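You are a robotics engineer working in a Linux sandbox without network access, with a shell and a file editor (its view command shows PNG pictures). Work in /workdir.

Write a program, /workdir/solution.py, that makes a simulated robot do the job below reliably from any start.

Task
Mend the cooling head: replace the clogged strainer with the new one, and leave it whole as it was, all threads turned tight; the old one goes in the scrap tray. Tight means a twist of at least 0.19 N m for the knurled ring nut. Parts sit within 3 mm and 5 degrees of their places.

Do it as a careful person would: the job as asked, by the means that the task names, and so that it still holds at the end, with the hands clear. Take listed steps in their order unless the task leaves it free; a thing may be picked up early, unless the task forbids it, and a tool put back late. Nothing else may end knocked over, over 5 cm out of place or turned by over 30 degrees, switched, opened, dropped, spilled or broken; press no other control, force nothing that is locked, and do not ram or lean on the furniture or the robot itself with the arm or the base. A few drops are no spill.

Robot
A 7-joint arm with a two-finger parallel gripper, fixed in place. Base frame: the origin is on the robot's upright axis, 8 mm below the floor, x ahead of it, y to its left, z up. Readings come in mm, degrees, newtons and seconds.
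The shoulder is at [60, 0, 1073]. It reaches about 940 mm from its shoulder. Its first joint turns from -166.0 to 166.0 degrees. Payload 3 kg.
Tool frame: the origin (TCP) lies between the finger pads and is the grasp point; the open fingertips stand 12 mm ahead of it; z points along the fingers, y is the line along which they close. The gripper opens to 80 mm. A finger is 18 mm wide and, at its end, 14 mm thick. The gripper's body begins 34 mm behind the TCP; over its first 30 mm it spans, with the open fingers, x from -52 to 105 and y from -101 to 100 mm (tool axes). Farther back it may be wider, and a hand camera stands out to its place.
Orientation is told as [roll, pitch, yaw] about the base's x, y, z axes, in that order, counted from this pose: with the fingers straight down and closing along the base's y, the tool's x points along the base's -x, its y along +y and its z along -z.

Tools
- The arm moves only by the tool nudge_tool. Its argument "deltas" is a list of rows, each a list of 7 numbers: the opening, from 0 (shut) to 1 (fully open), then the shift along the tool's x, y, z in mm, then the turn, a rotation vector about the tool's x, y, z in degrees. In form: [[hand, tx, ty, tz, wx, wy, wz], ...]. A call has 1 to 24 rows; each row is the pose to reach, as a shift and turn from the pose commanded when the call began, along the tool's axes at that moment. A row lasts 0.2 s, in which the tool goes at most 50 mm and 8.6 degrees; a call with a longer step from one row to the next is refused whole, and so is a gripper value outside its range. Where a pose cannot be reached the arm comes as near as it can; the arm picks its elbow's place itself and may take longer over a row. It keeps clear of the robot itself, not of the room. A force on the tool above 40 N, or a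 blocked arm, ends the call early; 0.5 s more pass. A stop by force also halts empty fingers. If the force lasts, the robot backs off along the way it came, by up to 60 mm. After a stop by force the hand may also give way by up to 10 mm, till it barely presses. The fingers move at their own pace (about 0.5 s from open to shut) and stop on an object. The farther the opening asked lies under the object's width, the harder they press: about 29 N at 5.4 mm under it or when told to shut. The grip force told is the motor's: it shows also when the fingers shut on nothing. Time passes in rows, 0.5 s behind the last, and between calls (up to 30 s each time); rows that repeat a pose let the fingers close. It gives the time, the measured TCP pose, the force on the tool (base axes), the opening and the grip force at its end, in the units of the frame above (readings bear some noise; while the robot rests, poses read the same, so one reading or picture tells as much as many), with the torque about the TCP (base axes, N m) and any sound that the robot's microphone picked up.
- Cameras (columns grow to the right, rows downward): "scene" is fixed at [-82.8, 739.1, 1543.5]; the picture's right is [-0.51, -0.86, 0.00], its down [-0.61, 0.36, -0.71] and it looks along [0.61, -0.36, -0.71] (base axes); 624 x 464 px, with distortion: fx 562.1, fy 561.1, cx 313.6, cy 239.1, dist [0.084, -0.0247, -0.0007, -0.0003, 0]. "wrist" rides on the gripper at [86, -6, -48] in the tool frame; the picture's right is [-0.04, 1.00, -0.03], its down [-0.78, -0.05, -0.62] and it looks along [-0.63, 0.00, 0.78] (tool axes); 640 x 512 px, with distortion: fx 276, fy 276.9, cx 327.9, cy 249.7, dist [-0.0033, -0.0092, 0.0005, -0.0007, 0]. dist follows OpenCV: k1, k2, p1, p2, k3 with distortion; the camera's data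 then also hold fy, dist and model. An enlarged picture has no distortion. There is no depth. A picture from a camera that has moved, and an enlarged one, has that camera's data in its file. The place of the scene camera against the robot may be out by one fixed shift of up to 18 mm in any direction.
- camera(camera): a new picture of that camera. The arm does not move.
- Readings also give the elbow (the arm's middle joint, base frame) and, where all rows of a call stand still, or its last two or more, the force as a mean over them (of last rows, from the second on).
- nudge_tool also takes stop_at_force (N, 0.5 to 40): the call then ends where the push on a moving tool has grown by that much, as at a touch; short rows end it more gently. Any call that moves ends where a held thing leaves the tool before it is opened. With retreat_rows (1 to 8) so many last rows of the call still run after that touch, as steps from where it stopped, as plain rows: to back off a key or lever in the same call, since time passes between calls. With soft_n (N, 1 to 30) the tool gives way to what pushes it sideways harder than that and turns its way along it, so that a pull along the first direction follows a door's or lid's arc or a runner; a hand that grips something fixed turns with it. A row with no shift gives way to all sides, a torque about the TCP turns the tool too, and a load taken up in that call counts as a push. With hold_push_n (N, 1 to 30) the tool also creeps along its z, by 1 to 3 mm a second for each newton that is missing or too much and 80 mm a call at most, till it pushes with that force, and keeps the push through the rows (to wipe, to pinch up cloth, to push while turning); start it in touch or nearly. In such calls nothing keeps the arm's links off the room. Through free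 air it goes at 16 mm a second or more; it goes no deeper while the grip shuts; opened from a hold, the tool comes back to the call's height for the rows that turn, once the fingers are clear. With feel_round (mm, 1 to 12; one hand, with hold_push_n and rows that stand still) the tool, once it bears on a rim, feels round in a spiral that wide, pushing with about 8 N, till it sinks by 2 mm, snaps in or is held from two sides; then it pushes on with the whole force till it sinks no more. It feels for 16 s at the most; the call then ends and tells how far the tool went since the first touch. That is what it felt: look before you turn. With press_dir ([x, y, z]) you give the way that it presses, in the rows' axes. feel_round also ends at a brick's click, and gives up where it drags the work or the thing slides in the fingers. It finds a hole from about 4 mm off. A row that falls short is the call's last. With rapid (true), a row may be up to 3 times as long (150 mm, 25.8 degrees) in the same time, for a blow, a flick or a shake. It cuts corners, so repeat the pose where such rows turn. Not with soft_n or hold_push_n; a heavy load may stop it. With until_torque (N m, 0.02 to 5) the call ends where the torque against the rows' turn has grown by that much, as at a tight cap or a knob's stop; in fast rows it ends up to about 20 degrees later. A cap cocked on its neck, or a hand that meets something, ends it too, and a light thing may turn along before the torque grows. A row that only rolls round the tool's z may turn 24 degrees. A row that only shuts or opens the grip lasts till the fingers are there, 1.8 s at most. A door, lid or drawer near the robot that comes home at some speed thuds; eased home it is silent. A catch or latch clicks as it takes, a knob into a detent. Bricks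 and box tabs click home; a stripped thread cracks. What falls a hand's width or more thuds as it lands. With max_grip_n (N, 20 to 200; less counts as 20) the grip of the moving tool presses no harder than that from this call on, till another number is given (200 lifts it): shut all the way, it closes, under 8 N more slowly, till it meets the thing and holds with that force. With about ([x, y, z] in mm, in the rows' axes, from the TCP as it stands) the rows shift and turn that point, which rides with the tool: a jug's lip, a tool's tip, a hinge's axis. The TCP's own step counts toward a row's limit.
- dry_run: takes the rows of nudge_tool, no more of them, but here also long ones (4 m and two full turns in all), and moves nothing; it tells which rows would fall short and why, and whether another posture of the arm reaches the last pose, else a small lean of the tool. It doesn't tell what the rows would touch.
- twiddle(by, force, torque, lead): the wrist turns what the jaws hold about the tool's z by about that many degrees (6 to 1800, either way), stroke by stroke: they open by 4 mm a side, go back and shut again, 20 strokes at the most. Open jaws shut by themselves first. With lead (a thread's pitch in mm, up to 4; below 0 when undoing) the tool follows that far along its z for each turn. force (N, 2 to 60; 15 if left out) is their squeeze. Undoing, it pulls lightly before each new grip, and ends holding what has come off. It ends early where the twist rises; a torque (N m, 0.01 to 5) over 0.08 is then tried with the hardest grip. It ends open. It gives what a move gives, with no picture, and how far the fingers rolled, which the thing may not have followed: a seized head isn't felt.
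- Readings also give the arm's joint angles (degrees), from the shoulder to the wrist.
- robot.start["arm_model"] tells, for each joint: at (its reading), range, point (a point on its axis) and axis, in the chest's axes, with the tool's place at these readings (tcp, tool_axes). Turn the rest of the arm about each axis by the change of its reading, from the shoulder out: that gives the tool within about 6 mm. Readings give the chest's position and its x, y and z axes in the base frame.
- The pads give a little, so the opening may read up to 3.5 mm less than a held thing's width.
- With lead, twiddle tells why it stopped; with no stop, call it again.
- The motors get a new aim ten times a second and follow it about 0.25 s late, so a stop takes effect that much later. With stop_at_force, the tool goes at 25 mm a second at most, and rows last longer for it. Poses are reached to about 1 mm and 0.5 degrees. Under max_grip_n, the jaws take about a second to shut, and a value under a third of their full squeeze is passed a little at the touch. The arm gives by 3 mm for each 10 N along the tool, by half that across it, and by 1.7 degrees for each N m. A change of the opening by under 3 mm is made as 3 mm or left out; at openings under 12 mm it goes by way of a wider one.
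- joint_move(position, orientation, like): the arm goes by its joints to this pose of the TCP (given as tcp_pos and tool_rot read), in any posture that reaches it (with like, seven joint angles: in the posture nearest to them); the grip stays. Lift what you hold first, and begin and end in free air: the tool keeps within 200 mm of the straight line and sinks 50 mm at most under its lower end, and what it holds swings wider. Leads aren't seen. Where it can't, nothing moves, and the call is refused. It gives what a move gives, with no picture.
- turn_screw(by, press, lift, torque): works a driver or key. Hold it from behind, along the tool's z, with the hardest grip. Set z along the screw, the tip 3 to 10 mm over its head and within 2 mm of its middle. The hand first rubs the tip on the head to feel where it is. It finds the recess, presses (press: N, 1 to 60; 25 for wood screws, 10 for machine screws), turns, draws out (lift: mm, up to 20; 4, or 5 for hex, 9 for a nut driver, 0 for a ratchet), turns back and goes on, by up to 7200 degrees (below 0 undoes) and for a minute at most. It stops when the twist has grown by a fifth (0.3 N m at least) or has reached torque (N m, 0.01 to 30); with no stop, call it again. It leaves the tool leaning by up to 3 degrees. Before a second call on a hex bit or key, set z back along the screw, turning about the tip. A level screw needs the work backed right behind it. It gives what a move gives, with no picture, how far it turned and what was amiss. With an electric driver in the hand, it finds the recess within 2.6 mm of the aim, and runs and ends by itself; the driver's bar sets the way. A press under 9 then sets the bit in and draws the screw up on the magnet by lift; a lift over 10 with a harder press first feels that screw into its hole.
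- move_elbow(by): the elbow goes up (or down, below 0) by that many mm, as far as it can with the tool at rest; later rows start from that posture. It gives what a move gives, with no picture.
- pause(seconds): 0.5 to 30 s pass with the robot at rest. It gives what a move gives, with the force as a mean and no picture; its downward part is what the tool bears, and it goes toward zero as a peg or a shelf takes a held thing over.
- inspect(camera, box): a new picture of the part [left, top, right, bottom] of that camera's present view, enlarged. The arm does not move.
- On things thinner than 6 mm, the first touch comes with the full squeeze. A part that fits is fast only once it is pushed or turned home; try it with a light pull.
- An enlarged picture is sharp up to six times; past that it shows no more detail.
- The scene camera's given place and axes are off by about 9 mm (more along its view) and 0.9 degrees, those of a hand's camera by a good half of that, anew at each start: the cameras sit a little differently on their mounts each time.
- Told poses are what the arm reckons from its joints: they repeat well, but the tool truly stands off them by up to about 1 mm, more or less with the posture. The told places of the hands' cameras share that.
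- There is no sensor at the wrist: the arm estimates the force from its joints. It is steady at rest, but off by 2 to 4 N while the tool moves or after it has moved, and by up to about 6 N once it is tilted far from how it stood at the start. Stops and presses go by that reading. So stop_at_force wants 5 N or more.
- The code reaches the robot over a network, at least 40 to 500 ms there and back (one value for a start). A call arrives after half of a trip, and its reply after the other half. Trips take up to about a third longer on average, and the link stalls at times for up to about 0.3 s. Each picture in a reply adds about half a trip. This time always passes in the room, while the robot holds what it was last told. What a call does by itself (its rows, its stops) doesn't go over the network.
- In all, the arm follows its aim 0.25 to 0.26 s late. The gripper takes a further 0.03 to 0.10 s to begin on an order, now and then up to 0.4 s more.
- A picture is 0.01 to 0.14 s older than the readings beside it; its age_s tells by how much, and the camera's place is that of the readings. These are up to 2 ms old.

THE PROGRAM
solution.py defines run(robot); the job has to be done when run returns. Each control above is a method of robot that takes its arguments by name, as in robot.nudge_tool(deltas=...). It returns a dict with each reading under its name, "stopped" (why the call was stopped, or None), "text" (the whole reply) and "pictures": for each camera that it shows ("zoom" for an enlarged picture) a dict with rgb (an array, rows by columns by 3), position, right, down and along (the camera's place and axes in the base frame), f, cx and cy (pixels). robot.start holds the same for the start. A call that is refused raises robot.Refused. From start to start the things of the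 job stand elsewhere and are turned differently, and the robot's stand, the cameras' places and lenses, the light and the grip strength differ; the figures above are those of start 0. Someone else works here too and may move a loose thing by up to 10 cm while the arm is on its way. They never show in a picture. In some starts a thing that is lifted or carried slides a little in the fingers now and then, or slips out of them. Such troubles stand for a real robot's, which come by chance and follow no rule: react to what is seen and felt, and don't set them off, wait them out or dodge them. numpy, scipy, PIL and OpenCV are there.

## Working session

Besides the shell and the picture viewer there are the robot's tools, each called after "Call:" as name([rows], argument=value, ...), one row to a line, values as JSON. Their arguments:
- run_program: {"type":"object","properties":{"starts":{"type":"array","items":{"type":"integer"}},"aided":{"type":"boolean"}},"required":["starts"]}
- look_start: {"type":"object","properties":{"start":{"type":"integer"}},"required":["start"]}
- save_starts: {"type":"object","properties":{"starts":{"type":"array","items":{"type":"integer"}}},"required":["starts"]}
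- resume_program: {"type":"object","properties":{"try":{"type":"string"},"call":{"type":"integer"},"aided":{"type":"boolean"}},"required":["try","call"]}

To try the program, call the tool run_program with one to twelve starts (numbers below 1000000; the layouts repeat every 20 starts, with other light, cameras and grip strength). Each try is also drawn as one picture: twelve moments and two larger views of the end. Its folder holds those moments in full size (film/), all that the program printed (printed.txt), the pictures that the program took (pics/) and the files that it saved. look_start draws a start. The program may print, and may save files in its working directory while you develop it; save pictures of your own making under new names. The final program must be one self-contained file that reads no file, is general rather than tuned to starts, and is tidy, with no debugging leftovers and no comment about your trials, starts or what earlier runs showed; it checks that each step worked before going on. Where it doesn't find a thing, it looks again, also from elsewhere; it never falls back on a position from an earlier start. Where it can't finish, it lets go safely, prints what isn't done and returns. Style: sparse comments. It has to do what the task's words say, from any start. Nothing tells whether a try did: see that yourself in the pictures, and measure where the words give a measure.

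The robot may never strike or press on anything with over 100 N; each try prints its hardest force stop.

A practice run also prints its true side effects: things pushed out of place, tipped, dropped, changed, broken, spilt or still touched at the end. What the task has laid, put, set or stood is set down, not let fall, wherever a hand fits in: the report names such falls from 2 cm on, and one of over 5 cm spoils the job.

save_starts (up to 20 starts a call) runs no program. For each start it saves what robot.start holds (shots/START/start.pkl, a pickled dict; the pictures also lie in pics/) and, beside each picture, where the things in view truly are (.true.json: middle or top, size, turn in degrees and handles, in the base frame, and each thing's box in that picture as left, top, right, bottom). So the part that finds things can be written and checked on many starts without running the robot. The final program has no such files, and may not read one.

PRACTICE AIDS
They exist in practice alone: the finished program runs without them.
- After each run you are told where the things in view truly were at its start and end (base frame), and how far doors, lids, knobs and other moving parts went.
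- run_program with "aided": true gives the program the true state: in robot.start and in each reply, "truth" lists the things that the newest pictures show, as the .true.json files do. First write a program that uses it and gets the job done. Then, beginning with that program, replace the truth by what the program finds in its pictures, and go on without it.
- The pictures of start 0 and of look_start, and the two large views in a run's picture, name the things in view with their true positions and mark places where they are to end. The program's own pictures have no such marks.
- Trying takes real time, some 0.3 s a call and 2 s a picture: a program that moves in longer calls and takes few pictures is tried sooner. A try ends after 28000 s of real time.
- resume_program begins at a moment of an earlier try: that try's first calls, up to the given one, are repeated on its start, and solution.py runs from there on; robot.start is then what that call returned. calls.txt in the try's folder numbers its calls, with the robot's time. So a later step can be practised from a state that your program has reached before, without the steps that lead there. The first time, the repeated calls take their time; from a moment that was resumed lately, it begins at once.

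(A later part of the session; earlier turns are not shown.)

```bash
cd /workdir; wc -l dev/*.py; cat dev/p0_head.py dev/p3_arm.py
```

```text
   187 dev/aided1.py
   198 dev/aided2.py
    85 dev/base.py
    15 dev/devlib.py
    59 dev/hooks.py
    10 dev/mont.py
    78 dev/p0_head.py
   262 dev/p1_vision.py
   168 dev/p2_colour.py
   106 dev/p3_arm.py
   696 dev/p4_job.py
    21 dev/pk.py
    11 dev/shapes0.py
    12 dev/t1.py
    59 dev/t2.py
    62 dev/t3.py
    19 dev/t4.py
    16 dev/t_fit.py
     9 dev/tq.py
  2073 total
"""Replace the cooling head's strainer: nut off, cap off, swap, cap on, nut tight."""
import heapq

import cv2
import numpy as np
from scipy.optimize import least_squares
from scipy.spatial.transform import Rotation

EX, EY, EZ = np.eye(3)
TOOL_DOWN = np.diag([-1.0, 1.0, -1.0])


class Failed(Exception):
    """The job cannot go on."""


class Retry(Exception):
    """A step went wrong in a way that a fresh look and another try may mend."""


def turn(axis, degrees=1.0):
    return Rotation.from_rotvec(np.asarray(axis, float) * degrees, degrees=True).as_matrix()


def turn_vector(R):
    return Rotation.from_matrix(R).as_rotvec(degrees=True)


def tool_axes(rpy):
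    return Rotation.from_euler("xyz", rpy, degrees=True).as_matrix() @ TOOL_DOWN


def pointing_down(yaw):
    return turn(EZ, yaw) @ TOOL_DOWN


def unit(v):
    return v / np.maximum(np.linalg.norm(v, axis=-1, keepdims=True), 1e-9)


def norm(v):
    return np.linalg.norm(v, axis=-1)


def wrap(angle, period=360.0):
    return (angle + period / 2) % period - period / 2


def bearing(v):
    return np.degrees(np.arctan2(v[1], v[0]))


def angle_between(a, b):
    return np.degrees(np.arccos(np.clip(unit(a) @ unit(b), -1, 1)))


def swing(a, b):
    """The smallest turn that takes direction a to direction b."""
    return turn(unit(np.cross(a, b)), angle_between(a, b))


def at_height(p, z):
    return np.array([p[0], p[1], z], float)


def grid(*axes):
    return np.stack(np.meshgrid(*axes, indexing="ij"), -1).reshape(-1, len(axes)).astype(float)


def best(scored):
    return max(scored, key=lambda item: item[0])


def span(half, step):
    n = int(np.ceil(half / step))
    return np.arange(-n, n + 1) * step


class Arm:
    """Moves in the base frame and takes pictures."""

    def __init__(self, robot):
        self.robot, self.state = robot, robot.start
        self.p, self.R = self.pose()
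        self.opening = 80.0
        self.mount = np.zeros(6)
        self.shoulder = np.array(robot.start["chest position"]) + robot.start["arm_model"]["point"][0]
        self.idle_twists = []

    def pose(self):
        return np.array(self.state["tcp_pos"], float), tool_axes(self.state["tool_rot"])

    def gap(self):
        return self.state["finger_gap"]

    def twist(self):
        """The torque that resists a clockwise turn, less what the arm reads when it is free."""
        return self.state["wrist_torque"][2] - np.median(self.idle_twists[-40:])

    def outward(self, p):
        return bearing(p - self.shoulder)

    def split(self, p, R):
        """Lean and yaw of the tool, the yaw counted within the wrist's range."""
        lean = swing(-EZ, R[:, 2])
        middle = self.outward(p) + 45
        return turn_vector(lean), middle + wrap(bearing(-lean.T @ R[:, 0]) - middle)

    def line(self, start, end, step, turn_step=7.5):
        (lean0, yaw0), (lean1, yaw1) = self.split(*start), self.split(*end)
        n = max(norm(end[0] - start[0]) / step, (norm(lean1 - lean0) + abs(yaw1 - yaw0)) / turn_step, 1)
        return [(start[0] + t * (end[0] - start[0]),
                 turn(lean0 + t * (lean1 - lean0)) @ pointing_down(yaw0 + t * (yaw1 - yaw0)))
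                for t in np.linspace(0, 1, int(np.ceil(n)) + 1)[1:]]

    def row(self, p, R):
        return [self.opening / 80, *map(float, (p - self.p) @ self.R), *map(float, turn_vector(self.R.T @ R))]

    def send(self, rows, p, R, **limits):
        """Run rows that end at p, R and keep track of the commanded pose. False if they ended early."""
        self.state = self.robot.nudge_tool(deltas=rows, **limits)
        at, axes = self.pose()
        stopped = self.state["stopped"] or ""
        if "on the row's line" in stopped and norm(turn_vector(self.R.T @ R)) < 1:
            way = unit(p - self.p)
            p = self.p + way * ((at - self.p) @ way)
        elif stopped:
            p, R = at, axes
        short = norm(at - p) > 7 or norm(turn_vector(R.T @ axes)) > 3 or "out of reach" in self.state["text"]
        self.p, self.R = (at, axes) if short else (p, R)
        if not (stopped or short) and norm(np.array(self.state["contact_force"])) < 4 and norm(at - p) < 2:
            self.p, self.R = p + 0.25 * (at - p), R @ turn(turn_vector(R.T @ axes), 0.2)
            if self.opening > 0 and R[2, 2] < -0.99:
                self.idle_twists.append(self.state["wrist_torque"][2])
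        return not (stopped or short)

    def move(self, p, R=None, step=40.0, **limits):
        poses = self.line((self.p, self.R), (np.array(p, float), self.R if R is None else R), step)
        while poses:
            part, poses = poses[:22], poses[22:]
            if not self.send([self.row(*pose) for pose in part], *part[-1], **limits):
                return False
        return True

    def reaches(self, p, R):
        poses = self.line((self.p, self.R), (p, R), 200, 60)
        return "would fall short" not in self.robot.dry_run(deltas=[self.row(*pose) for pose in poses])

    def roll(self, degrees, step=22.0, **limits):
        """Turn about the tool's z; above 0 is clockwise as seen from the wrist."""
        angles = np.linspace(0, degrees, int(np.ceil(abs(degrees) / step)) + 1)[1:]
        rows = [[self.opening / 80, 0, 0, 0, 0, 0, float(a)] for a in angles]
        return self.send(rows, self.p, self.R @ turn(EZ, degrees), **limits)

    def jaws(self, opening):
        self.opening = float(np.clip(opening, 0, 80))
        self.send([self.row(self.p, self.R)] * 4, self.p, self.R)

    def look(self, camera="wrist"):
        picture = self.robot.camera(camera=camera)["pictures"][camera]
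        return self.as_view(picture, camera)

    def as_view(self, picture, camera):
        return View(picture, self.mount, (*self.pose(), self.gap())) if camera == "wrist" else View(picture)

    def zoom(self, point, radius, camera="wrist"):
        """An enlarged picture of the ball of that radius round the point."""
        start = self.robot.start
        data = start["pictures"][camera]
        lens = View(data, self.mount if camera == "wrist" else np.zeros(6))
        if camera == "wrist":
            p, R = self.pose()
            point = start["tcp_pos"] + tool_axes(start["tool_rot"]) @ R.T @ (point - p)
        ball = (point + radius * unit(grid(*[(-1, 0, 1)] * 3)) - lens.eye) @ lens.axes
        flat = np.clip(ball[:, :2] / np.maximum(ball[:, 2:], 1), -1.5, 1.5)
        k1, k2 = data["dist"][:2]
        r2 = (flat ** 2).sum(1, keepdims=True)
        pixels = lens.middle + lens.focal * flat * (1 + k1 * r2 + k2 * r2 ** 2)
        half = lens.extent / 2 * np.clip((np.ptp(pixels, axis=0) / lens.extent).max(), 1 / 6, 1)
        middle = np.clip((pixels.min(0) + pixels.max(0)) / 2, half, lens.extent - half)
        box = [int(round(v)) for v in (*(middle - half), *(middle + half))]
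        return self.as_view(self.robot.inspect(camera=camera, box=box)["pictures"]["zoom"], camera)
```

```bash
cd /workdir; sed -n 1,330p dev/p4_job.py
```

```text
class Tray:
    RIM, FLOOR = 28.0, 3.5

    def __init__(self, centre, yaw, half):
        self.centre, self.R, self.half = centre, turn(EZ, yaw), half

    @classmethod
    def find(cls, view, bench, near):
        """The tray-sized red rectangle that is nearest to the point."""
        trays = []
        for stricter in (0.0, 0.12):
            for pixels in blobs(colour_mask(view, "red", stricter), 300):
                outline = view.on_level(cv2.convexHull(pixels)[:, 0], bench + 0.7 * cls.RIM)[:, :2].astype(np.float32)
                centre, sides, yaw = cv2.minAreaRect(outline)
                if 72 < min(sides) and max(sides) < 160 and cv2.contourArea(outline) > 0.82 * np.prod(sides):
                    trays.append(cls(at_height(centre, bench), yaw, np.array(sides) / 2 - 2))
        return min((t for t in trays if norm(t.centre - near) < 450), key=lambda t: norm(t.centre - near), default=None)

    def margin(self, point):
        """How far inside the rim the point is."""
        return (self.half - abs((point - self.centre) @ self.R)[..., :2]).min(-1)

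    def rim(self):
        square = grid(span(1, 0.125), span(1, 0.125), [0.5, 1])
        return self.centre + square[abs(square[:, :2]).max(1) == 1] * [*self.half, self.RIM] @ self.R.T


class Site:
    """The fixed head, the bench round it and the room that they leave for the hand."""

    CELL, HALF = 2.0, 340.0

    def __init__(self, head, views, outward):
        self.neck, self.size, self.cap_yaw = head.p, head.size, head.yaw
        self.bench = head.p[2] - NECK_TOP * self.size
        self.origin = at_height(head.p, self.bench)
        self.facing = outward + wrap(head.yaw + 90 - outward, 180)
        self.socket = Body(NECK, head.p - NECK[0].outline[:, 1].max() * self.size * EZ, size=self.size)

        # The nipples stand in line with the tube, and the dark plate shows on which side that is.
        def plate_brightness(R):
            plate = self.origin + grid(range(-172, -60, 6), span(42, 6), [10]) @ R.T * self.size
            return np.quantile(sample(views[0].rgb, views[0].project(plate)[None]).max(-1), 0.3)

        self.R = min(head.R, turn(EZ, 180) @ head.R, key=plate_brightness)
        solid = [grid(*(np.linspace(a, b, int((b - a) / 9) + 2) for a, b in zip(*box))) for box in HEAD_BOXES]
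        raised = raised_points(views, self.bench)
        raised = raised[(norm(raised - self.origin) < 600) & ~self.over_head(raised, 30)]
        self.fixed = np.vstack([self.origin + self.size * np.vstack(solid) @ self.R.T, self.socket.rims(), raised])

        steps = span(self.HALF, self.CELL)
        self.cells = self.origin + grid(steps, steps, [0]).reshape(len(steps), len(steps), 3)
        plain = plain_cells(views, self.cells, 0.018) & views[0].shows(self.cells) & ~self.over_head(self.cells, 0)
        labels = cv2.connectedComponents(cv2.erode(plain.astype(np.uint8), np.ones((3, 3))), connectivity=4)[1]
        beside_plate = labels[self.over_head(self.cells, 45) & (labels > 0)]
        self.free = labels == np.bincount(beside_plate, minlength=2)[1:].argmax() + 1

    def over_head(self, points, margin):
        local = ((points - self.origin) @ self.R)[..., :2]
        low, high = self.size * np.array(HEAD_BOXES[0])[:, :2]
        return np.all((local > low - margin) & (local < high + margin), axis=-1)

    def seat(self, part):
        return Body(part.shape, self.origin + part.seat * self.size * EZ, turn(EZ, self.cap_yaw), self.size)

    def room(self, points):
        """The distance from each point to the nearest thing on the bench, or to its edge."""
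        room = cv2.distanceTransform(np.pad(self.free.astype(np.uint8), 1), cv2.DIST_L2, 5)[1:-1, 1:-1]
        cells = ((points - self.origin)[:, 1::-1] + self.HALF) / self.CELL
        return self.CELL * sample(room, cells[None])[0]

    def look_again(self, view, spot):
        """Strike from the free bench what has come near the spot. True if there is nothing."""
        new = self.free & ~plain_cells([view], self.cells, 0.05) & (norm(self.cells - spot) < 62)
        new &= view.shows(self.cells) & (cv2.erode(self.free.astype(np.uint8), np.ones((9, 9))) > 0)
        self.free &= ~new
        return new.sum() < 12


def clearance(points, p, R, opening, lift):
    """The hand's least distance from the points on a straight way down to p, R."""
    boxes = hand_boxes(opening)
    points = points[norm((points - p)[:, :2]) < 160 + 300 * norm(R[:2, 2])]
    local = ((points - p - np.arange(0, lift + 25, 25)[:, None, None] * EZ) @ R).reshape(-1, 1, 3)
    return np.maximum(boxes[:, 0] - local, local - boxes[:, 1]).max(-1).min(initial=100)


def lowest(boxes, R):
    """How far below the TCP these boxes of the hand reach."""
    return -np.minimum(boxes[:, 0] * R[2], boxes[:, 1] * R[2]).sum(1).min()


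class Part:
    """A loose part. hold is the TCP's height over its foot, mark and area tell of its coloured patch."""

    def __init__(self, name, shape, colour, seat, hold, width, mark, area):
        self.name, self.shape, self.colour, self.seat = name, shape, colour, seat
        self.hold, self.width, self.mark, self.area = hold, width, mark, area
        self.body = None


class Job:
    HOVER = 60.0
    STROKE, PITCH = 240.0, 1.0
    # Shift from the head (outward, left, up from the bench) and outward lean of the hand.
    LOOKOUTS = [((-70, 0, 340), 0), ((0, -130, 370), 0), ((0, 130, 370), 0),
                ((-100, 0, 400), 25), ((-150, -300, 430), 18), ((-150, 300, 430), 18)]

    def __init__(self, robot):
        self.arm = Arm(robot)
        self.nut = Part("ring nut", NUT, "blue", NUT_SEAT, hold=18, width=47.5, mark=8, area=1400)
        self.cap = Part("cap", CAP, "brass", NECK_TOP, hold=26, width=30.2, mark=37, area=120)
        self.old = Part("clogged strainer", STRAINER, "green", STRAINER_SEAT, hold=28, width=21.8, mark=15, area=550)
        self.new = Part("new strainer", STRAINER, "brass", STRAINER_SEAT, hold=28, width=21.8, mark=15, area=650)
        self.parts = [self.nut, self.cap, self.old, self.new]
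        self.site = self.tray = self.held = self.held_at = None

    # Moving

    def go(self, p, R=None, **how):
        arrived = self.arm.move(p, R, **how)
        self.check_hold()
        if not arrived:
            raise Retry("the arm was stopped on its way")

    def touch_down(self, p, force):
        """Sink slowly to p. True if something was met on the way."""
        met = not self.arm.move(p, step=1.5, stop_at_force=force)
        self.check_hold()
        return met

    def check_hold(self):
        if self.held and self.arm.gap() < self.held.width * self.site.size - 6:
            self.arm.jaws(0)
            if self.arm.gap() < 5:
                part, self.held = self.held, None
                fallen = part.body.carried(self.held_at, self.arm.pose())
                part.body = fallen.moved((self.site.bench - fallen.bottom()) * EZ)
                if self.on_neck(part):
                    part.body = self.site.seat(part)
                raise Retry(f"the {part.name} slipped out of the fingers")

    def cruise(self):
        """A height at which the hand and what it holds pass over the head."""
        tops = [part.body.rims()[:, 2].max() for part in self.parts if part.body and part is not self.held]
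        return max(tops + [self.site.neck[2]]) + 46

    def travel(self, p, R):
        """Go up, across and down; wide turns and climbs are made over the neck, where there is room."""
        arm, cruise = self.arm, self.cruise()
        if norm((p - arm.p)[:2]) < 15 and norm(turn_vector(arm.R.T @ R)) < 12:
            stations = [(at_height(arm.p, max(p[2], arm.p[2])), arm.R)]
        else:
            start, end = max(arm.p[2], cruise), max(p[2], cruise)
            stations = [(at_height(arm.p, start), arm.R), (at_height(p, end), R)]
            if abs(arm.split(p, R)[1] - arm.split(arm.p, arm.R)[1]) > 50 or abs(end - start) > 90:
                stations[1:1] = [(at_height(self.site.neck, start), arm.R), (at_height(self.site.neck, end), R)]
        for q, axes in stations:
            if norm(q - arm.p) > 4 or norm(turn_vector(arm.R.T @ axes)) > 3:
                self.go(q, axes, step=25 if self.held else 40)
        if norm(p - arm.p) > 0.5 or norm(turn_vector(arm.R.T @ R)) > 0.5:
            self.go(p, R, step=20)

    def choose(self, options, part):
        """The cheapest of the (cost, p, R) that the arm reaches with the hand clear of all but the part."""
        arm, site, opening = self.arm, self.site, self.opening(part)
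        others = [other.body.rims() for other in self.parts if other.body and other is not part]
        points = np.vstack([site.fixed, self.tray.rim(), *others])
        cruise, tries = self.cruise(), 0
        queue = [(cost + 0.5 * max(norm(p - 210 * R[:, 2] - arm.shoulder) - 760, 0), i, False)
                 for i, (cost, p, R) in enumerate(options)]
        heapq.heapify(queue)
        while queue and tries < 30:
            cost, i, rated = heapq.heappop(queue)
            _, p, R = options[i]
            if rated:
                tries += 1
                if arm.reaches(p, R):
                    return p, R
            elif p[2] - lowest(hand_boxes(opening)[2:], R) > site.bench + 5:
                room = clearance(points, p, R, opening, max(cruise - p[2], self.HOVER))
                if room > 0 and abs(arm.split(p, R)[1] - arm.outward(p) - 45) < 148:
                    heapq.heappush(queue, (cost + 3 * max(14 - room, 0), i, True))
        return None

    def turn_cost(self, yaw):
        now = self.arm.split(self.arm.p, self.arm.R)[1]
        return 0.12 * abs(wrap(yaw - self.site.facing)) + 0.04 * abs(wrap(yaw - now))

    def lookout(self, origin, shift, lean):
        yaw = self.arm.outward(origin)
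        return origin + turn(EZ, yaw) @ shift, pointing_down(yaw) @ turn(EY, -lean)

    # Getting to know the place

    def spot_head(self, camera):
        """Look among the blue patches for the nut with the cap in it."""
        view = self.arm.look(camera)
        guesses = []
        for pixels in blobs(colour_mask(view, "blue"), 25):
            middle, sides, _ = cv2.minAreaRect(pixels)
            sight = view.ray(middle)
            width = np.ptp(view.ray(pixels) @ unit(np.cross(sight, EZ))) + 0.5 / view.focal[0]
            point = view.eye + sight * 49 / width
            if norm(point - self.arm.shoulder) < 1100 and min(sides) > 0.35 * max(sides):
                guesses.append(point)
        found = [(LIKELY, None)]
        for point in sorted(guesses, key=lambda p: norm(view.project(p) - view.extent / 2))[:5]:
            close = self.arm.zoom(point + 12 * EZ, 50, camera)
            guess = Body(CLOSED_HEAD, point - 3 * EZ, size=1.03)
            score, head = match_head(close, guess, 12, 0.18 * norm(point - view.eye), range(0, 180, 20))
            if colour_share(close, Body(CAP[1:], head.p, head.R, head.size), "brass") > 0.15:
                found.append((score, head))
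            if best(found)[0] > 0.7:
                break
        return best(found)[1]

    def find_head(self):
        arm = self.arm
        height = arm.robot.start["tcp_pos"][2]
        for sweep in (0, 45, -45, 90, -90, 20, -20):
            head = self.spot_head("scene")
            if head:
                yaw = arm.outward(head.p)
                self.go(at_height(head.p - 130 * turn(EZ, yaw) @ EX, height), pointing_down(yaw))
                head = self.spot_head("wrist")
            if not head:
                self.go(at_height(arm.shoulder + 480 * turn(EZ, sweep) @ EX, height), pointing_down(sweep))
                head = self.spot_head("wrist")
            if head:
                return head
        raise Failed("the cooling head was not found")

    def feel_nut(self, head, doubt):
        """How much higher the nut's top is than the head's model has it, by a touch with the fingertips."""
        top = head.p + (12.1 + (NUT_SEAT + 15 - NECK_TOP) * head.size) * EZ
        self.go(top + 50 * EZ, pointing_down(self.arm.outward(top)))
        self.arm.jaws(37 * head.size)
        self.go(top + doubt * EZ, stop_at_force=10)
        if not self.touch_down(top - doubt * EZ, 7):
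            raise Retry("the nut was not felt where it was seen")
        rise = self.arm.pose()[0][2] - top[2]
        self.go(top + 55 * EZ, step=20)
        return rise

    def measure_head(self, head):
        """Fix the neck's axis and the camera's mount by views from all round, the height by touch."""
        arm = self.arm
        out = arm.outward(head.p)
        self.go(head.p + 140 * EZ, pointing_down(out))
        views = [arm.zoom(head.centre, 55)]
        head = match_head(views[0], head, 22, 30, [-10, 0, 10])[1]
        for yaw, aside in ((0, 45), (80, 0), (160, 0), (0, -45), (-80, 0)):
            self.go(head.p + turn(EZ, out) @ [0, aside, 92], pointing_down(out + yaw))
            views.append(arm.zoom(head.centre - 4 * EZ, 46))
        head, mount = calibrate(views, head)
        if sorted(support(view, head) for view in views)[1] < LIKELY:
            raise Retry("the views of the head do not agree")
        rise = self.feel_nut(head, 32)
        arm.mount = mount + [*(rise * EZ @ views[0].told_axes), 0, 0, 0]
        return head.moved(rise * EZ)

    def survey(self):
        arm = self.arm
        arm.opening, arm.mount = 80.0, np.zeros(6)
        head = self.measure_head(self.find_head())
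        arm.opening = 80.0
        origin = head.p - NECK_TOP * head.size * EZ
        views = []
        for shift in ((-245, 0, 385), (-200, 70, 430), (-155, 0, 475), (-200, -70, 430), (-200, 0, 430)):
            self.go(*self.lookout(origin, shift, 18))
            views.insert(0, arm.look())
        self.site = Site(head, views, arm.outward(head.p))
        for part in (self.nut, self.cap, self.old):
            part.body = self.site.seat(part)
        self.seek_tray()
        self.seek(self.new)

    def overviews(self):
        for shift, lean in self.LOOKOUTS:
            pose = self.lookout(self.site.origin, shift, lean)
            if self.arm.reaches(*pose):
                self.travel(*pose)
                yield self.arm.look()

    def seek_tray(self):
        for view in self.overviews():
            tray = Tray.find(view, self.site.bench, self.site.origin)
            if tray:
                self.tray = tray
                return
        raise Failed("the scrap tray was not found")

    # Finding the parts

    def neighbours(self, part, point):
        bodies = [other.body for other in self.parts if other.body and other is not part] + [self.site.socket]
        return [body for body in bodies if norm(body.centre - point) < 70]

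    def seek(self, part, misses=()):
        """Search the bench for the part, beginning near where it last was."""
        site = self.site
        last = part.body.centre if part.body else site.neck
        for view in self.overviews():
            spots = [(norm(view.project(point) - view.project(last)) / 100 + abs(np.log(area / part.area)), point)
                     for point, area in colour_spots(view, part.colour, site.bench + 35)
                     if norm(point - site.origin) < 550 and 0.12 < area / part.area < 4]
            close = []
            for _, point in sorted(spots, key=lambda spot: spot[0]):
                if len(close) < 5 and all(norm(point - other) > 12 for other, _ in close):
                    close.append([point, None])
            for ways in attitudes(part.shape):
                for spot in close:
                    point = spot[0]
                    spot[1] = spot[1] or self.arm.zoom(point, 50)
                    guesses = [Body(part.shape, point - part.mark * site.size * R[:, 2], R, site.size) for R in ways]
                    deep = 75 if site.over_head(point, 50) else 20
                    score, body = match_part(spot[1], guesses, deep, self.neighbours(part, point))
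                    if score > 0.62 and body.bottom() > site.bench - 25 and all(
                            norm(body.centre - miss) > 15 for miss in misses):
                        if body.bottom() < site.bench + 18:
                            sight = body.centre - view.eye
                            body = body.moved(sight * (site.bench - body.bottom()) / sight[2])
                        part.body = self.plumb(body, 8)
                        return
        raise Failed(f"the {part.name} was not found")

    @staticmethod
```

```bash
cd /workdir; sed -n 331,760p dev/p4_job.py
```

```text
    def plumb(body, slack):
        """Take a nearly upright body as upright; a strainer is the same either way up."""
        if body.shape is STRAINER and body.tilt > 90:
            body = body.moved(R=turn(body.R[:, 0], 180))
        up = EZ if body.tilt < 90 else -EZ
        return body.moved(R=swing(body.axis, up)) if angle_between(body.axis, up) < slack else body

    def look_at(self, part):
        """The part's pose from close by, or None if it is not there."""
        body = part.body
        view = self.arm.zoom(body.centre, max(body.radius, body.height / 2) + 20)
        others = self.neighbours(part, body.centre)
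        score, seen = match_level(view, body, others)
        for ways in ([body.R], *attitudes(part.shape)):
            if score > (SURE if len(ways) == 1 else 0.7):
                break
            guesses = [body.moved(R=R @ body.R.T) for R in ways]
            rival = match_part(view, guesses, 16, others)
            if rival[0] > score + 0.05:
                score, seen = rival
        return self.plumb(seen, 2) if score > LIKELY else None

    def locate(self, part):
        """Hover over the part and measure it. Gives the pose to take it with, if there is one."""
        misses = []
        for _ in range(8):
            options = self.grasps(part)
            grasp = self.choose(options, part)
            pose = grasp or self.choose([(cost, p + 50 * EZ, R) for cost, p, R in options], part)
            expected, seen = part.body, None
            if pose:
                self.travel(pose[0] + self.HOVER * EZ, pose[1])
                if self.arm.opening != self.opening(part):
                    self.arm.jaws(self.opening(part))
                seen = self.look_at(part)
            if seen is None:
                self.seek(part, misses[1:])
                misses.append(expected.centre)
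                continue
            part.body = seen
            if norm(seen.centre - expected.centre) < 8 and angle_between(seen.axis, expected.axis) < 4:
                return grasp and (grasp[0] + seen.centre - expected.centre, grasp[1])
        raise Failed(f"the {part.name} could not be made out")

    def on_neck(self, part):
        return norm((part.body.centre - self.site.neck)[:2]) < 12

    def off_head(self, part):
        return part.body.bottom() < self.site.bench + 16 or not self.site.over_head(part.body.centre, 0)

    def in_tray(self, part):
        return self.tray.margin(part.body.centre) > 6 and part.body.bottom() < self.site.bench + 14

    def seated(self, part, spin=2.5):
        body, seat = part.body, self.site.seat(part)
        off = body.p - seat.p
        turned = part is self.cap and abs(wrap(body.yaw - seat.yaw, 180)) > spin
        return norm(off[:2]) < 2.6 and abs(off[2]) < (7.5 if part is self.nut else 3) and body.tilt < 4 and not turned

    # Handling the parts

    def opening(self, part):
        return part.width * self.site.size + 17

    def grasps(self, part):
        """Ways to take the part across its axis; the more nearly along the axis, the cheaper."""
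        body, size = part.body, self.site.size
        floor, tips = body.bottom(), hand_boxes(0)[:1]
        if abs(body.tilt - 90) > 72:
            lean = swing(EZ, body.axis * np.sign(body.axis[2]))
            yaws, bodies = self.site.facing + np.arange(-180, 180, 15), [body]
        else:
            lean, yaws, bodies = np.eye(3), bearing(body.axis) + np.array([0, 180]), [body]
            if body.shape is STRAINER:
                bodies.append(body.moved(R=turn(body.R[:, 0], 180)))
        options = []
        for yaw, pitch in grid(yaws, span(45, 5)):
            R = lean @ pointing_down(yaw) @ turn(EY, pitch)
            for way in bodies:
                along = -R[:, 2] @ way.axis
                p = way.p + way.axis * (part.hold * size - 9) - 9 * max(along, 0) * R[:, 2]
                p[2] = max(p[2], floor + 1.5 + lowest(tips, R))
                options.append((4 * angle_between(-R[:, 2], way.axis) + self.turn_cost(yaw), p, R))
        return options

    def grip(self, part):
        arm = self.arm
        arm.jaws(0)
        if abs(arm.gap() - part.width * self.site.size) > 5:
            arm.jaws(0)
        if abs(arm.gap() - part.width * self.site.size) > 5:
            arm.jaws(self.opening(part))
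            raise Retry(f"the fingers missed the {part.name}")
        self.held, self.held_at = part, arm.pose()
        if part.shape is STRAINER and part.body.axis @ arm.R[:, 2] > 0:
            part.body = part.body.moved(R=turn(part.body.R[:, 0], 180))

    def release(self):
        part, self.held = self.held, None
        part.body = self.plumb(part.body.carried(self.held_at, self.arm.pose()), 3)
        for _ in range(3):
            self.arm.jaws(self.opening(part))
            if self.arm.gap() > self.opening(part) - 6:
                return
        raise Failed("the fingers do not open")

    def in_hand(self, R):
        """The held part about the TCP if the tool is turned to R."""
        return self.held.body.carried(self.held_at, (np.zeros(3), R))

    def look_in_hand(self):
        """Measure how the part sits in the fingers. True if it is straight and well held."""
        part, (p, R) = self.held, self.arm.pose()
        expected = part.body.carried(self.held_at, (p, R))
        score, body = match_held(self.arm.zoom(expected.centre, 34), expected)
        if score < LIKELY:
            body = expected
        part.body, self.held_at = body.moved((p - body.centre) @ R[:, 1] * R[:, 1]), (p, R)
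        hold = (p - body.p) @ body.axis - part.hold * self.site.size
        return score > LIKELY and angle_between(body.axis, -R[:, 2]) < 9 and -4 < hold < 9

    def pick(self, part, p, R):
        if part is self.nut and self.seated(part):
            self.unscrew()
        else:
            self.go(at_height(p, self.arm.p[2] - 8), R)
            self.go(p, stop_at_force=9)
            self.grip(part)
        rise = self.cruise() - self.arm.p[2] - 15 if self.on_neck(part) else 25
        self.go(self.arm.p + max(rise, 10) * EZ, step=5, stop_at_force=16)

    def set_down(self, p, R):
        self.travel(p + 22 * EZ, R)
        if not self.touch_down(p - 10 * EZ, 7):
            raise Retry(f"nothing was felt under the {self.held.name}")
        self.release()

    def park(self, part):
        """Set the held part on free bench, as nearly upright as the hand allows."""
        site = self.site
        spots = site.cells[::5, ::5].reshape(-1, 3)
        spots = spots[(site.room(spots) > part.body.radius) & (self.tray.margin(spots) < -40)]
        costs = 0.1 * norm(spots - site.origin) + np.maximum(48 - site.room(spots), 0)
        for other in self.parts:
            if other.body and other is not part and not self.on_neck(other):
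                costs += np.maximum(100 - norm((spots - other.body.centre)[:, :2]), 0)
        order = np.argsort(costs)[:120]
        axis = self.in_hand(np.eye(3)).axis
        options = []
        for yaw, tilt in grid(site.facing + np.arange(-180, 180, 30), span(120, 4)):
            pitch = np.degrees(np.arctan2(axis[0], -axis[2])) + tilt
            R = pointing_down(yaw) @ turn(EY, pitch)
            body = self.in_hand(R)
            if abs(wrap(pitch)) < 62 and lowest(hand_boxes(0)[2:], R) < -body.bottom() - 5:
                cost, foot = 6 * abs(tilt) + self.turn_cost(yaw), at_height(body.centre, body.bottom())
                options += [(cost + costs[i], spots[i] - foot, R) for i in order]
        pose = self.choose(options, part)
        if not pose:
            raise Failed(f"there is no room to put the {part.name} down")
        p, R = pose
        self.travel(at_height(p, max(self.cruise(), site.bench + 150)), R)
        if not site.look_again(self.arm.look(), at_height(p, site.bench)):
            raise Retry(f"the place meant for the {part.name} is no longer free")
        self.set_down(p, R)

    def scrap(self, part):
        site = self.site
        for _ in range(4):
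            options = []
            for x, y, yaw in grid(span(24, 12), span(24, 12), site.facing + np.arange(-180, 180, 15)):
                R = pointing_down(yaw)
                body = self.in_hand(R)
                p = self.tray.centre + self.tray.R @ [x, y, Tray.FLOOR] - at_height(body.centre, body.bottom())
                options.append((0.5 * np.hypot(x, y) + self.turn_cost(yaw), p, R))
            pose = self.choose(options, part)
            if not pose:
                raise Failed("the hand cannot get into the scrap tray")
            self.travel(at_height(pose[0], site.bench + 150), pose[1])
            tray = Tray.find(self.arm.look(), site.bench, self.tray.centre)
            if tray and norm(tray.centre - self.tray.centre) < 10:
                return self.set_down(*pose)
            if tray:
                self.tray = tray
            else:
                self.seek_tray()
        raise Retry("the scrap tray is not where it was")

    def seating(self, part, yaw):
        """The tool's pose that has the held part on its seat, at about this yaw."""
        R = pointing_down(yaw)
        if self.in_hand(R).tilt > 1.2:
            R = swing(self.in_hand(R).axis, EZ) @ R
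        if part is self.cap:
            R = turn(EZ, wrap(self.site.cap_yaw - self.in_hand(R).yaw, 180)) @ R
        return self.site.seat(part).p - self.in_hand(R).p, R

    def mount(self, part):
        """Lower the held part onto the neck; where it catches, lift it and aim a little differently."""
        arm = self.arm
        poses = [self.seating(part, self.site.facing + yaw) for yaw in (0, 90, 180, -90)]
        pose = self.choose([(self.turn_cost(arm.split(p, R)[1]), p + 10 * EZ, R) for p, R in poses], part)
        if not pose:
            raise Failed(f"the hand cannot bring the {part.name} to the neck")
        yaw, entry = arm.split(*pose)[1], self.cruise() - 6
        self.travel(at_height(pose[0], entry + 6), pose[1])
        for aside in ((0, 0), (0, 0), (1.5, 0), (-1.5, 0), (0, 1.5), (0, -1.5)):
            if not self.look_in_hand():
                break
            p, R = self.seating(part, yaw)
            p = p + R @ [*aside, 0]
            self.go(at_height(p, entry), R)
            self.touch_down(p - 6 * EZ, 12)
            if arm.pose()[0][2] - p[2] < (7 if part is self.nut else 2.8):
                return self.release()
            self.go(at_height(arm.p, entry + 6), step=5, stop_at_force=20)
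        self.park(part)

    def bring(self, part, deliver, arrived):
        """Take the part and deliver it until a look shows that it has arrived."""
        for _ in range(12):
            try:
                if not self.held:
                    grasp = self.locate(part)
                    if arrived(part):
                        return
                    if not grasp:
                        raise Failed(f"the hand cannot get at the {part.name}")
                    self.pick(part, *grasp)
                straight = self.look_in_hand()
                (deliver if straight or part is self.old else self.park)(part)
            except Retry as trouble:
                print(f"Trying again: {trouble}.")
                self.arm.move(at_height(self.arm.p, max(self.arm.p[2], self.cruise())), step=10, stop_at_force=25)
        raise Failed(f"the {part.name} could not be brought to its place")

    # The thread

    def turn_hand_to(self, yaw):
        by = self.arm.split(self.arm.p, self.arm.R)[1] - self.arm.outward(self.site.neck) - yaw
        if abs(by) > 1 and not self.arm.roll(by):
            raise Retry("the hand was stopped as it turned")

    def grip_nut(self, yaw):
        """Take the nut on the neck, with the hand at this yaw from outward."""
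        arm, site = self.arm, self.site
        p = at_height(site.neck, self.nut.body.p[2] + self.nut.hold * site.size)
        R = pointing_down(arm.outward(site.neck) + yaw)
        self.turn_hand_to(yaw)
        if arm.p[2] > p[2] + 50:
            self.go(p + 48 * EZ, R)
        self.go(p, R, stop_at_force=12)
        self.grip(self.nut)

    def unscrew(self):
        """Undo the nut stroke by stroke until it follows a light pull."""
        arm = self.arm
        for _ in range(14):
            self.grip_nut(-68)
            arm.roll(-self.STROKE, step=18)
            self.check_hold()
            level = arm.p + self.PITCH * self.STROKE / 360 * EZ
            self.go(level + 4 * EZ, step=2)
            if arm.pose()[0][2] > level[2] + 2.6:
                return
            self.go(level)
            self.release()
        raise Failed("the ring nut does not come off")

    def pull_up(self):
        """Turn on in small steps, reading the twist at rest. True once the nut holds against it."""
        twists = []
        for _ in range(20):
            self.arm.roll(1.8)
            twists.append(self.arm.twist())
            if twists[-1] > 0.6 or sum(twists[-2:]) > 2 * 0.45:
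                return True
            if len(twists) > 6 and np.mean(twists[-4:]) < 0.08:
                return False
        return np.mean(twists[-8:]) > 0.32

    def tighten(self):
        arm, lowest_foot = self.arm, self.site.seat(self.nut).p[2]
        for _ in range(14):
            self.nut.body = self.nut.body.moved(max(lowest_foot - self.nut.body.p[2], 0) * EZ)
            self.grip_nut(178)
            self.go(arm.p - 1.6 * EZ)
            free = all(arm.roll(self.STROKE / 2, step=5, until_torque=0.25) and arm.twist() < 0.25 for _ in range(2))
            tight = not free and self.pull_up()
            self.check_hold()
            self.release()
            if tight:
                return True
        return False

    def close_up(self):
        """Tighten the nut. True if it has come down all the way and the cap stands as it did."""
        site = self.site
        for _ in range(3):
            try:
                tight = self.tighten()
                self.go(at_height(self.arm.p, self.cruise()), step=20)
                down = tight and self.feel_nut(site.seat(self.cap), 9) < 1.5
                self.locate(self.cap)
                return down and self.seated(self.cap, spin=4.2)
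            except Retry as trouble:
                print(f"Trying again: {trouble}.")
                if self.held:
                    self.release()
                self.bring(self.nut, self.mount, self.seated)
        return False

    # The job

    def look_round(self):
        for _ in range(3):
            try:
                return self.survey()
            except Retry as trouble:
                print(f"Trying again: {trouble}.")
                self.arm.move(at_height(self.arm.p, self.arm.robot.start["tcp_pos"][2]))
        raise Failed("the head could not be measured")

    def put_together(self):
        for attempt in range(3):
            if attempt:
                self.bring(self.nut, self.park, self.off_head)
            self.bring(self.cap, self.mount, self.seated)
            self.bring(self.nut, self.mount, self.seated)
            if self.close_up():
                return
        raise Failed("the head does not close as it should")

    def steps(self):
        return [("find the head and the parts", self.look_round),
                ("take the ring nut off", lambda: self.bring(self.nut, self.park, self.off_head)),
                ("take the cap off", lambda: self.bring(self.cap, self.park, self.off_head)),
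                ("put the clogged strainer in the tray", lambda: self.bring(self.old, self.scrap, self.in_tray)),
                ("fit the new strainer", lambda: self.bring(self.new, self.mount, self.seated)),
                ("refit the cap and tighten the ring nut", self.put_together)]

    def stand_clear(self):
        """Put down whatever is still held and lift the hand away."""
        arm = self.arm
        if self.held:
            try:
                self.park(self.held)
            except (Retry, Failed):
                arm.move(at_height(arm.p, self.site.bench + 12), step=2, stop_at_force=8)
                arm.jaws(min(arm.gap() + 15, 80))
        if self.site:
            arm.move(at_height(arm.p, max(arm.p[2], self.cruise())), step=20)
            arm.move(at_height(self.site.neck, arm.p[2]))
            arm.move(*self.lookout(self.site.origin, (-120, 0, 330), 0))


def run(robot):
    job = Job(robot)
    steps = job.steps()
    try:
        while steps:
            steps[0][1]()
            steps.pop(0)
        print("Done: the new strainer is in, the head is closed and tight, the old strainer is in the tray.")
    except (Failed, robot.Refused) as trouble:
        print(f"Stopped: {trouble}. Not done: {'; '.join(name for name, _ in steps)}.")
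    job.stand_clear()
```

```bash
cd /workdir; cat dev/p1_vision.py
```

```text
class Lathe:
    """A solid of revolution: an anticlockwise (radius, height) outline and its sharp rims."""

    CELL = 0.1

    def __init__(self, outline, rims, x=0.0):
        self.outline, self.rims, self.origin = np.array(outline, float), rims, x * EX
        self.low = self.outline[:, 1].min() - 1
        cells = np.round((self.outline - [0, self.low]) / self.CELL).astype(np.int32)
        mask = np.zeros(cells.max(0)[::-1] + 10, np.uint8)
        cv2.fillPoly(mask, [cells], 1)
        self.mask = cv2.erode(mask, np.ones((3, 3), np.uint8)).astype(bool)

    def contains(self, points):
        q = points - self.origin
        col = np.hypot(q[..., 0], q[..., 1]) / self.CELL + 0.5
        row = (q[..., 2] - self.low) / self.CELL + 0.5
        rows, cols = self.mask.shape
        return self.mask[np.clip(row, 0, rows - 1).astype(int), np.minimum(col, cols - 1).astype(int)]

    def edges(self, eye, step):
        """Points and tangents of the rims and of the silhouette seen from eye."""
        eye = eye - self.origin
        points, tangents = [], []
        for r, z in self.outline[self.rims]:
            a = np.linspace(0, 2 * np.pi, max(12, int(2 * np.pi * r / step)), endpoint=False)
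            points.append(np.stack([r * np.cos(a), r * np.sin(a), 0 * a + z], 1))
            tangents.append(np.stack([-np.sin(a), np.cos(a), 0 * a], 1))
        for (r0, z0), (r1, z1) in zip(self.outline, self.outline[1:]):
            if z1 - z0 < 2.5:
                continue
            cosine = (r0 + (r1 - r0) * (eye[2] - z0) / (z1 - z0)) / max(norm(eye[:2]), 1e-6)
            if abs(cosine) > 0.98:
                continue
            n = max(2, int((z1 - z0) / step))
            for a in np.arctan2(eye[1], eye[0]) + np.arccos(cosine) * np.array([1, -1]):
                out = np.array([np.cos(a), np.sin(a), 0])
                along = (r1 - r0) * out + (z1 - z0) * EZ
                points.append(r0 * out + z0 * EZ + np.outer((np.arange(n) + 0.5) / n, along))
                tangents.append(np.tile(unit(along), (n, 1)))
        return np.vstack(points) + self.origin, np.vstack(tangents)


# Proportions of the parts in mm; their common size factor is measured at each start.
NIPPLE = [(0, 30), (3.2, 30), (3.2, 34.5), (4, 34.6), (2.77, 43.05), (0, 43.05)]
CAP = [Lathe([(11.6, 0), (17.86, 0), (17.86, 2.95), (15.1, 2.95), (15.1, 29), (13.78, 30), (0, 30),
              (0, 20), (11.6, 20)], [0, 1, 2, 3, 5]), Lathe(NIPPLE, [3, 4], 7), Lathe(NIPPLE, [3, 4], -7)]
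NUT = [Lathe([(18.5, 1.05), (19.5, 0), (23.3, 0), (24, 0.4), (24, 14.2), (23.32, 15), (16.32, 15), (16.32, 8),
              (18.5, 8)], [0, 3, 5, 6])]
STRAINER = [Lathe([(7.33, 0), (9.84, 0), (10.9, 1.18), (10.9, 28.82), (9.84, 30), (7.33, 30)], [0, 1, 2, 3, 4, 5])]
NECK = [Lathe([(11.5, 0), (18.62, 0), (18.62, 10.8), (17.53, 11.8), (12.55, 11.8), (11.5, 10.6)], [1, 3, 4, 5])]
NECK_TOP, NUT_SEAT, STRAINER_SEAT = 72.0, 66.6, 59.8
CLOSED_HEAD = CAP + [Lathe(NUT[0].outline + [0, NUT_SEAT - NECK_TOP], NUT[0].rims)]
HEAD_BOXES = [[(-182, -47, 0), (51, 47, 10)], [(-26, -26, 0), (26, 26, 60)],
              [(-34, -33, 0), (-27, 33, 66)], [(-168, -25, 0), (-34, 25, 59)]]
SURE, LIKELY = 0.78, 0.58


class Body:
    """A shape with the place of its foot, its axes and its size factor."""

    def __init__(self, shape, p, R=np.eye(3), size=1.0):
        self.shape, self.p, self.R, self.size = shape, np.array(p, float), R, size
        self.height = size * max(s.outline[:, 1].max() for s in shape)
        self.radius = size * max(s.outline[:, 0].max() for s in shape)
        self.axis = R[:, 2]
        self.centre = self.p + self.axis * self.height / 2
        self.tilt = angle_between(self.axis, EZ)
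        self.yaw = bearing(R[:, 0])

    def moved(self, shift=0.0, R=np.eye(3)):
        """The body turned about its centre and shifted."""
        return Body(self.shape, self.centre + shift + R @ (self.p - self.centre), R @ self.R, self.size)

    def carried(self, start, end):
        """The body moved along with a tool that goes from one pose to another."""
        R = end[1] @ start[1].T
        return Body(self.shape, end[0] + R @ (self.p - start[0]), R @ self.R, self.size)

    def rims(self):
        return self.p + self.size * np.vstack([s.edges(1e3 * EZ, 5)[0] for s in self.shape]) @ self.R.T

    def bottom(self):
        return self.rims()[:, 2].min()

    def contains(self, points):
        local = (points - self.p) @ self.R / self.size
        return np.any([s.contains(local) for s in self.shape], axis=0)

    def edges(self, view, others=(), step=1.5):
        """Edge points and tangents that nothing hides from the view."""
        eye = (view.eye - self.p) @ self.R / self.size
        points, tangents = map(np.vstack, zip(*[s.edges(eye, step) for s in self.shape]))
        points, tangents = self.p + self.size * points @ self.R.T, tangents @ self.R.T
        reach = np.cumsum(np.linspace(0.4, 1.8, 50))
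        rays = points[:, None] + unit(view.eye - points)[:, None] * reach[:, None]
        hidden = np.any([b.contains(rays).any(1) for b in (self, *others)], axis=0)
        keep = np.flatnonzero(~hidden & view.shows(points))
        cells = view.project(points[keep]) // (0.7 * step * view.pixels_per_mm(self.centre))
        keep = keep[np.unique(cells @ [1, 4096], return_index=True)[1]]
        return points[keep], tangents[keep]


class View:
    """An undistorted picture. mount is the camera's true shift and turn in its own axes."""

    def __init__(self, picture, mount=np.zeros(6), hand=None):
        self.focal = np.array([picture["f"], picture.get("fy", picture["f"])], float)
        self.middle = np.array([picture["cx"], picture["cy"]], float)
        self.rgb = np.ascontiguousarray(picture["rgb"], np.uint8)
        self.extent = np.array(self.rgb.shape[1::-1])
        if np.any(picture.get("dist", 0)):
            K = np.array([[self.focal[0], 0, self.middle[0]], [0, self.focal[1], self.middle[1]], [0, 0, 1]])
            maps = cv2.initUndistortRectifyMap(K, np.array(picture["dist"], float), None, K,
                                               tuple(map(int, self.extent)), cv2.CV_32FC1)
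            self.rgb = cv2.remap(self.rgb, *maps, cv2.INTER_LINEAR, borderMode=cv2.BORDER_REPLICATE)
        self.told_eye = np.array(picture["position"], float)
        self.told_axes = np.array([picture[k] for k in ("right", "down", "along")], float).T
        self.hand = hand
        self.slopes = {}
        self.remount(mount)

    def remount(self, mount):
        self.eye = self.told_eye + self.told_axes @ mount[:3]
        self.axes = self.told_axes @ turn(mount[3:])

    def project(self, points):
        q = (points - self.eye) @ self.axes
        return self.middle + self.focal * q[..., :2] / np.maximum(q[..., 2:], 1.0)

    def ray(self, pixels):
        q = (np.asarray(pixels, float) - self.middle) / self.focal
        return unit(np.concatenate([q, np.ones_like(q[..., :1])], -1) @ self.axes.T)

    def on_level(self, pixels, z):
        d = self.ray(pixels)
        return self.eye + d * (z - self.eye[2]) / np.minimum(d[..., 2:], -1e-3)

    def pixels_per_mm(self, point):
        return self.focal[0] / max((point - self.eye) @ self.axes[:, 2], 1.0)

    def shows(self, points):
        """Whether the points are in the picture and not behind the hand."""
        pixels = self.project(points)
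        seen = np.all((pixels > 3) & (pixels < self.extent - 4), axis=-1)
        if self.hand is not None:
            p, R, gap = self.hand
            eye = (self.eye - p) @ R
            way = (points - self.eye) @ R + 1e-9
            for low, high in hand_boxes(gap)[:-2]:
                a, b = (low - eye) / way, (high - eye) / way
                enter, leave = np.minimum(a, b).max(-1), np.maximum(a, b).min(-1)
                seen &= ~((enter < leave) & (enter > 0) & (enter < 1))
        return seen

    def slope(self, blur):
        """Colour gradients along columns and rows, as the contrast of a step edge."""
        blur = round(max(blur, 1.0) * 2) / 2
        if blur not in self.slopes:
            tone = cv2.GaussianBlur(np.log(self.rgb.astype(np.float32) + 25), (0, 0), blur)
            gain = np.hypot(blur, 1.2) * 2.5 / 8
            self.slopes[blur] = [cv2.Sobel(tone, cv2.CV_32F, dx, 1 - dx, scale=gain) for dx in (1, 0)]
        return self.slopes[blur]

    def normals(self, points, tangents):
        pixels = self.project(points)
        along = unit(self.project(points + 0.05 * tangents) - pixels)
        return pixels, along[..., ::-1] * [1, -1]

    def contrast(self, pixels, normals, blur):
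        """Colour steps across and along the expected edges at these pixels."""
        gx, gy = (sample(g, pixels) for g in self.slope(blur))
        nx, ny = normals[..., :1].astype(np.float32), normals[..., 1:].astype(np.float32)
        return gx * nx + gy * ny, gy * nx - gx * ny


def hand_boxes(gap):
    """Boxes in the tool frame round the fingertips, fingers, palm, wrist and camera."""
    h = gap / 2
    boxes = [[(-9, h, -9), (9, h + 15, 12)], [(-9, -h - 15, -9), (9, -h, 12)],
             [(-11, h + 6, -36), (11, h + 28, -6)], [(-11, -h - 28, -36), (11, -h - 6, -6)],
             [(-52, -101, -110), (24, 101, -34)], [(-58, -58, -300), (58, 58, -110)],
             [(24, -35, -110), (112, 35, -32)]]
    return np.array(boxes, float)


def sample(image, pixels):
    return cv2.remap(image, pixels.astype(np.float32), None, cv2.INTER_LINEAR)


def search(view, bodies, shifts, blur_mm, others=(), keep=1):
    """Slide each body over the shifts; the placings whose edges match best, with their scores."""
    found = []
    for body in bodies:
        points, tangents = body.edges(view, others, step=3.0)
        if len(points) < 15:
            continue
        normals = view.normals(points, tangents)[1]
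        blur = blur_mm * view.pixels_per_mm(body.centre)
        across, along = view.contrast(view.project(points + shifts[:, None]), normals, blur)
        edge = np.maximum(norm(across) - 1.5 * norm(along), 0)
        score = (edge / (edge + 0.12)).sum(1) / (len(points) + 10)
        for _ in range(keep):
            top = score.argmax()
            found.append((score[top], body.moved(shifts[top])))
            score[norm(shifts - shifts[top]) < 4 * blur_mm] = 0
    return sorted(found, key=lambda f: -f[0])[:keep]


def match_edges(view, body, window_mm, others=()):
    """For each model edge point, the picture's best edge along its normal."""
    points, tangents = body.edges(view, others)
    if len(points) == 0:
        return points, np.zeros((0, 2)), np.zeros((0, 2)), np.zeros(0)
    scale = view.pixels_per_mm(body.centre)
    window = max(window_mm * scale, 2.5)
    offsets = np.linspace(-window, window, 25)
    across = along = 0
    for slide in (-0.5, 0.5, 0):
        pixels, normals = view.normals(points + slide * tangents, tangents)
        line = pixels[:, None] + offsets[:, None] * normals[:, None]
        a, b = view.contrast(line, normals[:, None], window / 8)
        across, along = across + a / 3, along + b / 3
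    edge = norm(across)
    before, here, after = edge[:, :-2], edge[:, 1:-1], edge[:, 2:]
    clear = np.maximum(edge - norm(along), 0)[:, 1:-1] * ((here >= before) & (here > after))
    merit = clear / (clear + 0.12)
    top = (merit * np.exp(-(offsets[1:-1] / window) ** 2)).argmax(1)
    pick = np.arange(len(points)), top
    bend = np.minimum(before[pick] - 2 * here[pick] + after[pick], -1e-9)
    fine = np.clip(0.5 * (before[pick] - after[pick]) / bend, -0.5, 0.5)
    offset = offsets[top + 1] + fine * (offsets[1] - offsets[0])
    local = (points - body.p) @ body.R / body.size
    return local, pixels + offset[:, None] * normals, normals, merit[pick]


def edge_errors(view, body, match):
    local, pixels, normals, _ = match
    off = view.project(body.p + body.size * local @ body.R.T) - pixels
    return (off * normals).sum(1) / view.pixels_per_mm(body.centre)


def support(view, body, others=()):
    """The share of the body's visible edges that the picture confirms."""
    match = match_edges(view, body, 0.7, others)
    slack = max(0.3, 1.0 / view.pixels_per_mm(body.centre))
    hits = (abs(edge_errors(view, body, match)) < slack) & (match[3] > 0.25)
    return hits.sum() / (len(hits) + 10)


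def fit(view, build, spread, others=(), windows=(0.9, 0.6, 0.45)):
    """Adjust the parameters of build() until the body's edges lie on the picture's edges."""
    spread = np.array(spread, float)
    x = np.zeros(len(spread))
    for window in windows:
        match = match_edges(view, build(x), window, others)

        def errors(trial):
            return np.concatenate([edge_errors(view, build(trial), match) * match[3], 0.1 * trial / spread])

        x = least_squares(errors, x, x_scale=spread, loss="cauchy", f_scale=window / 7, max_nfev=20).x
    return build(x)
```

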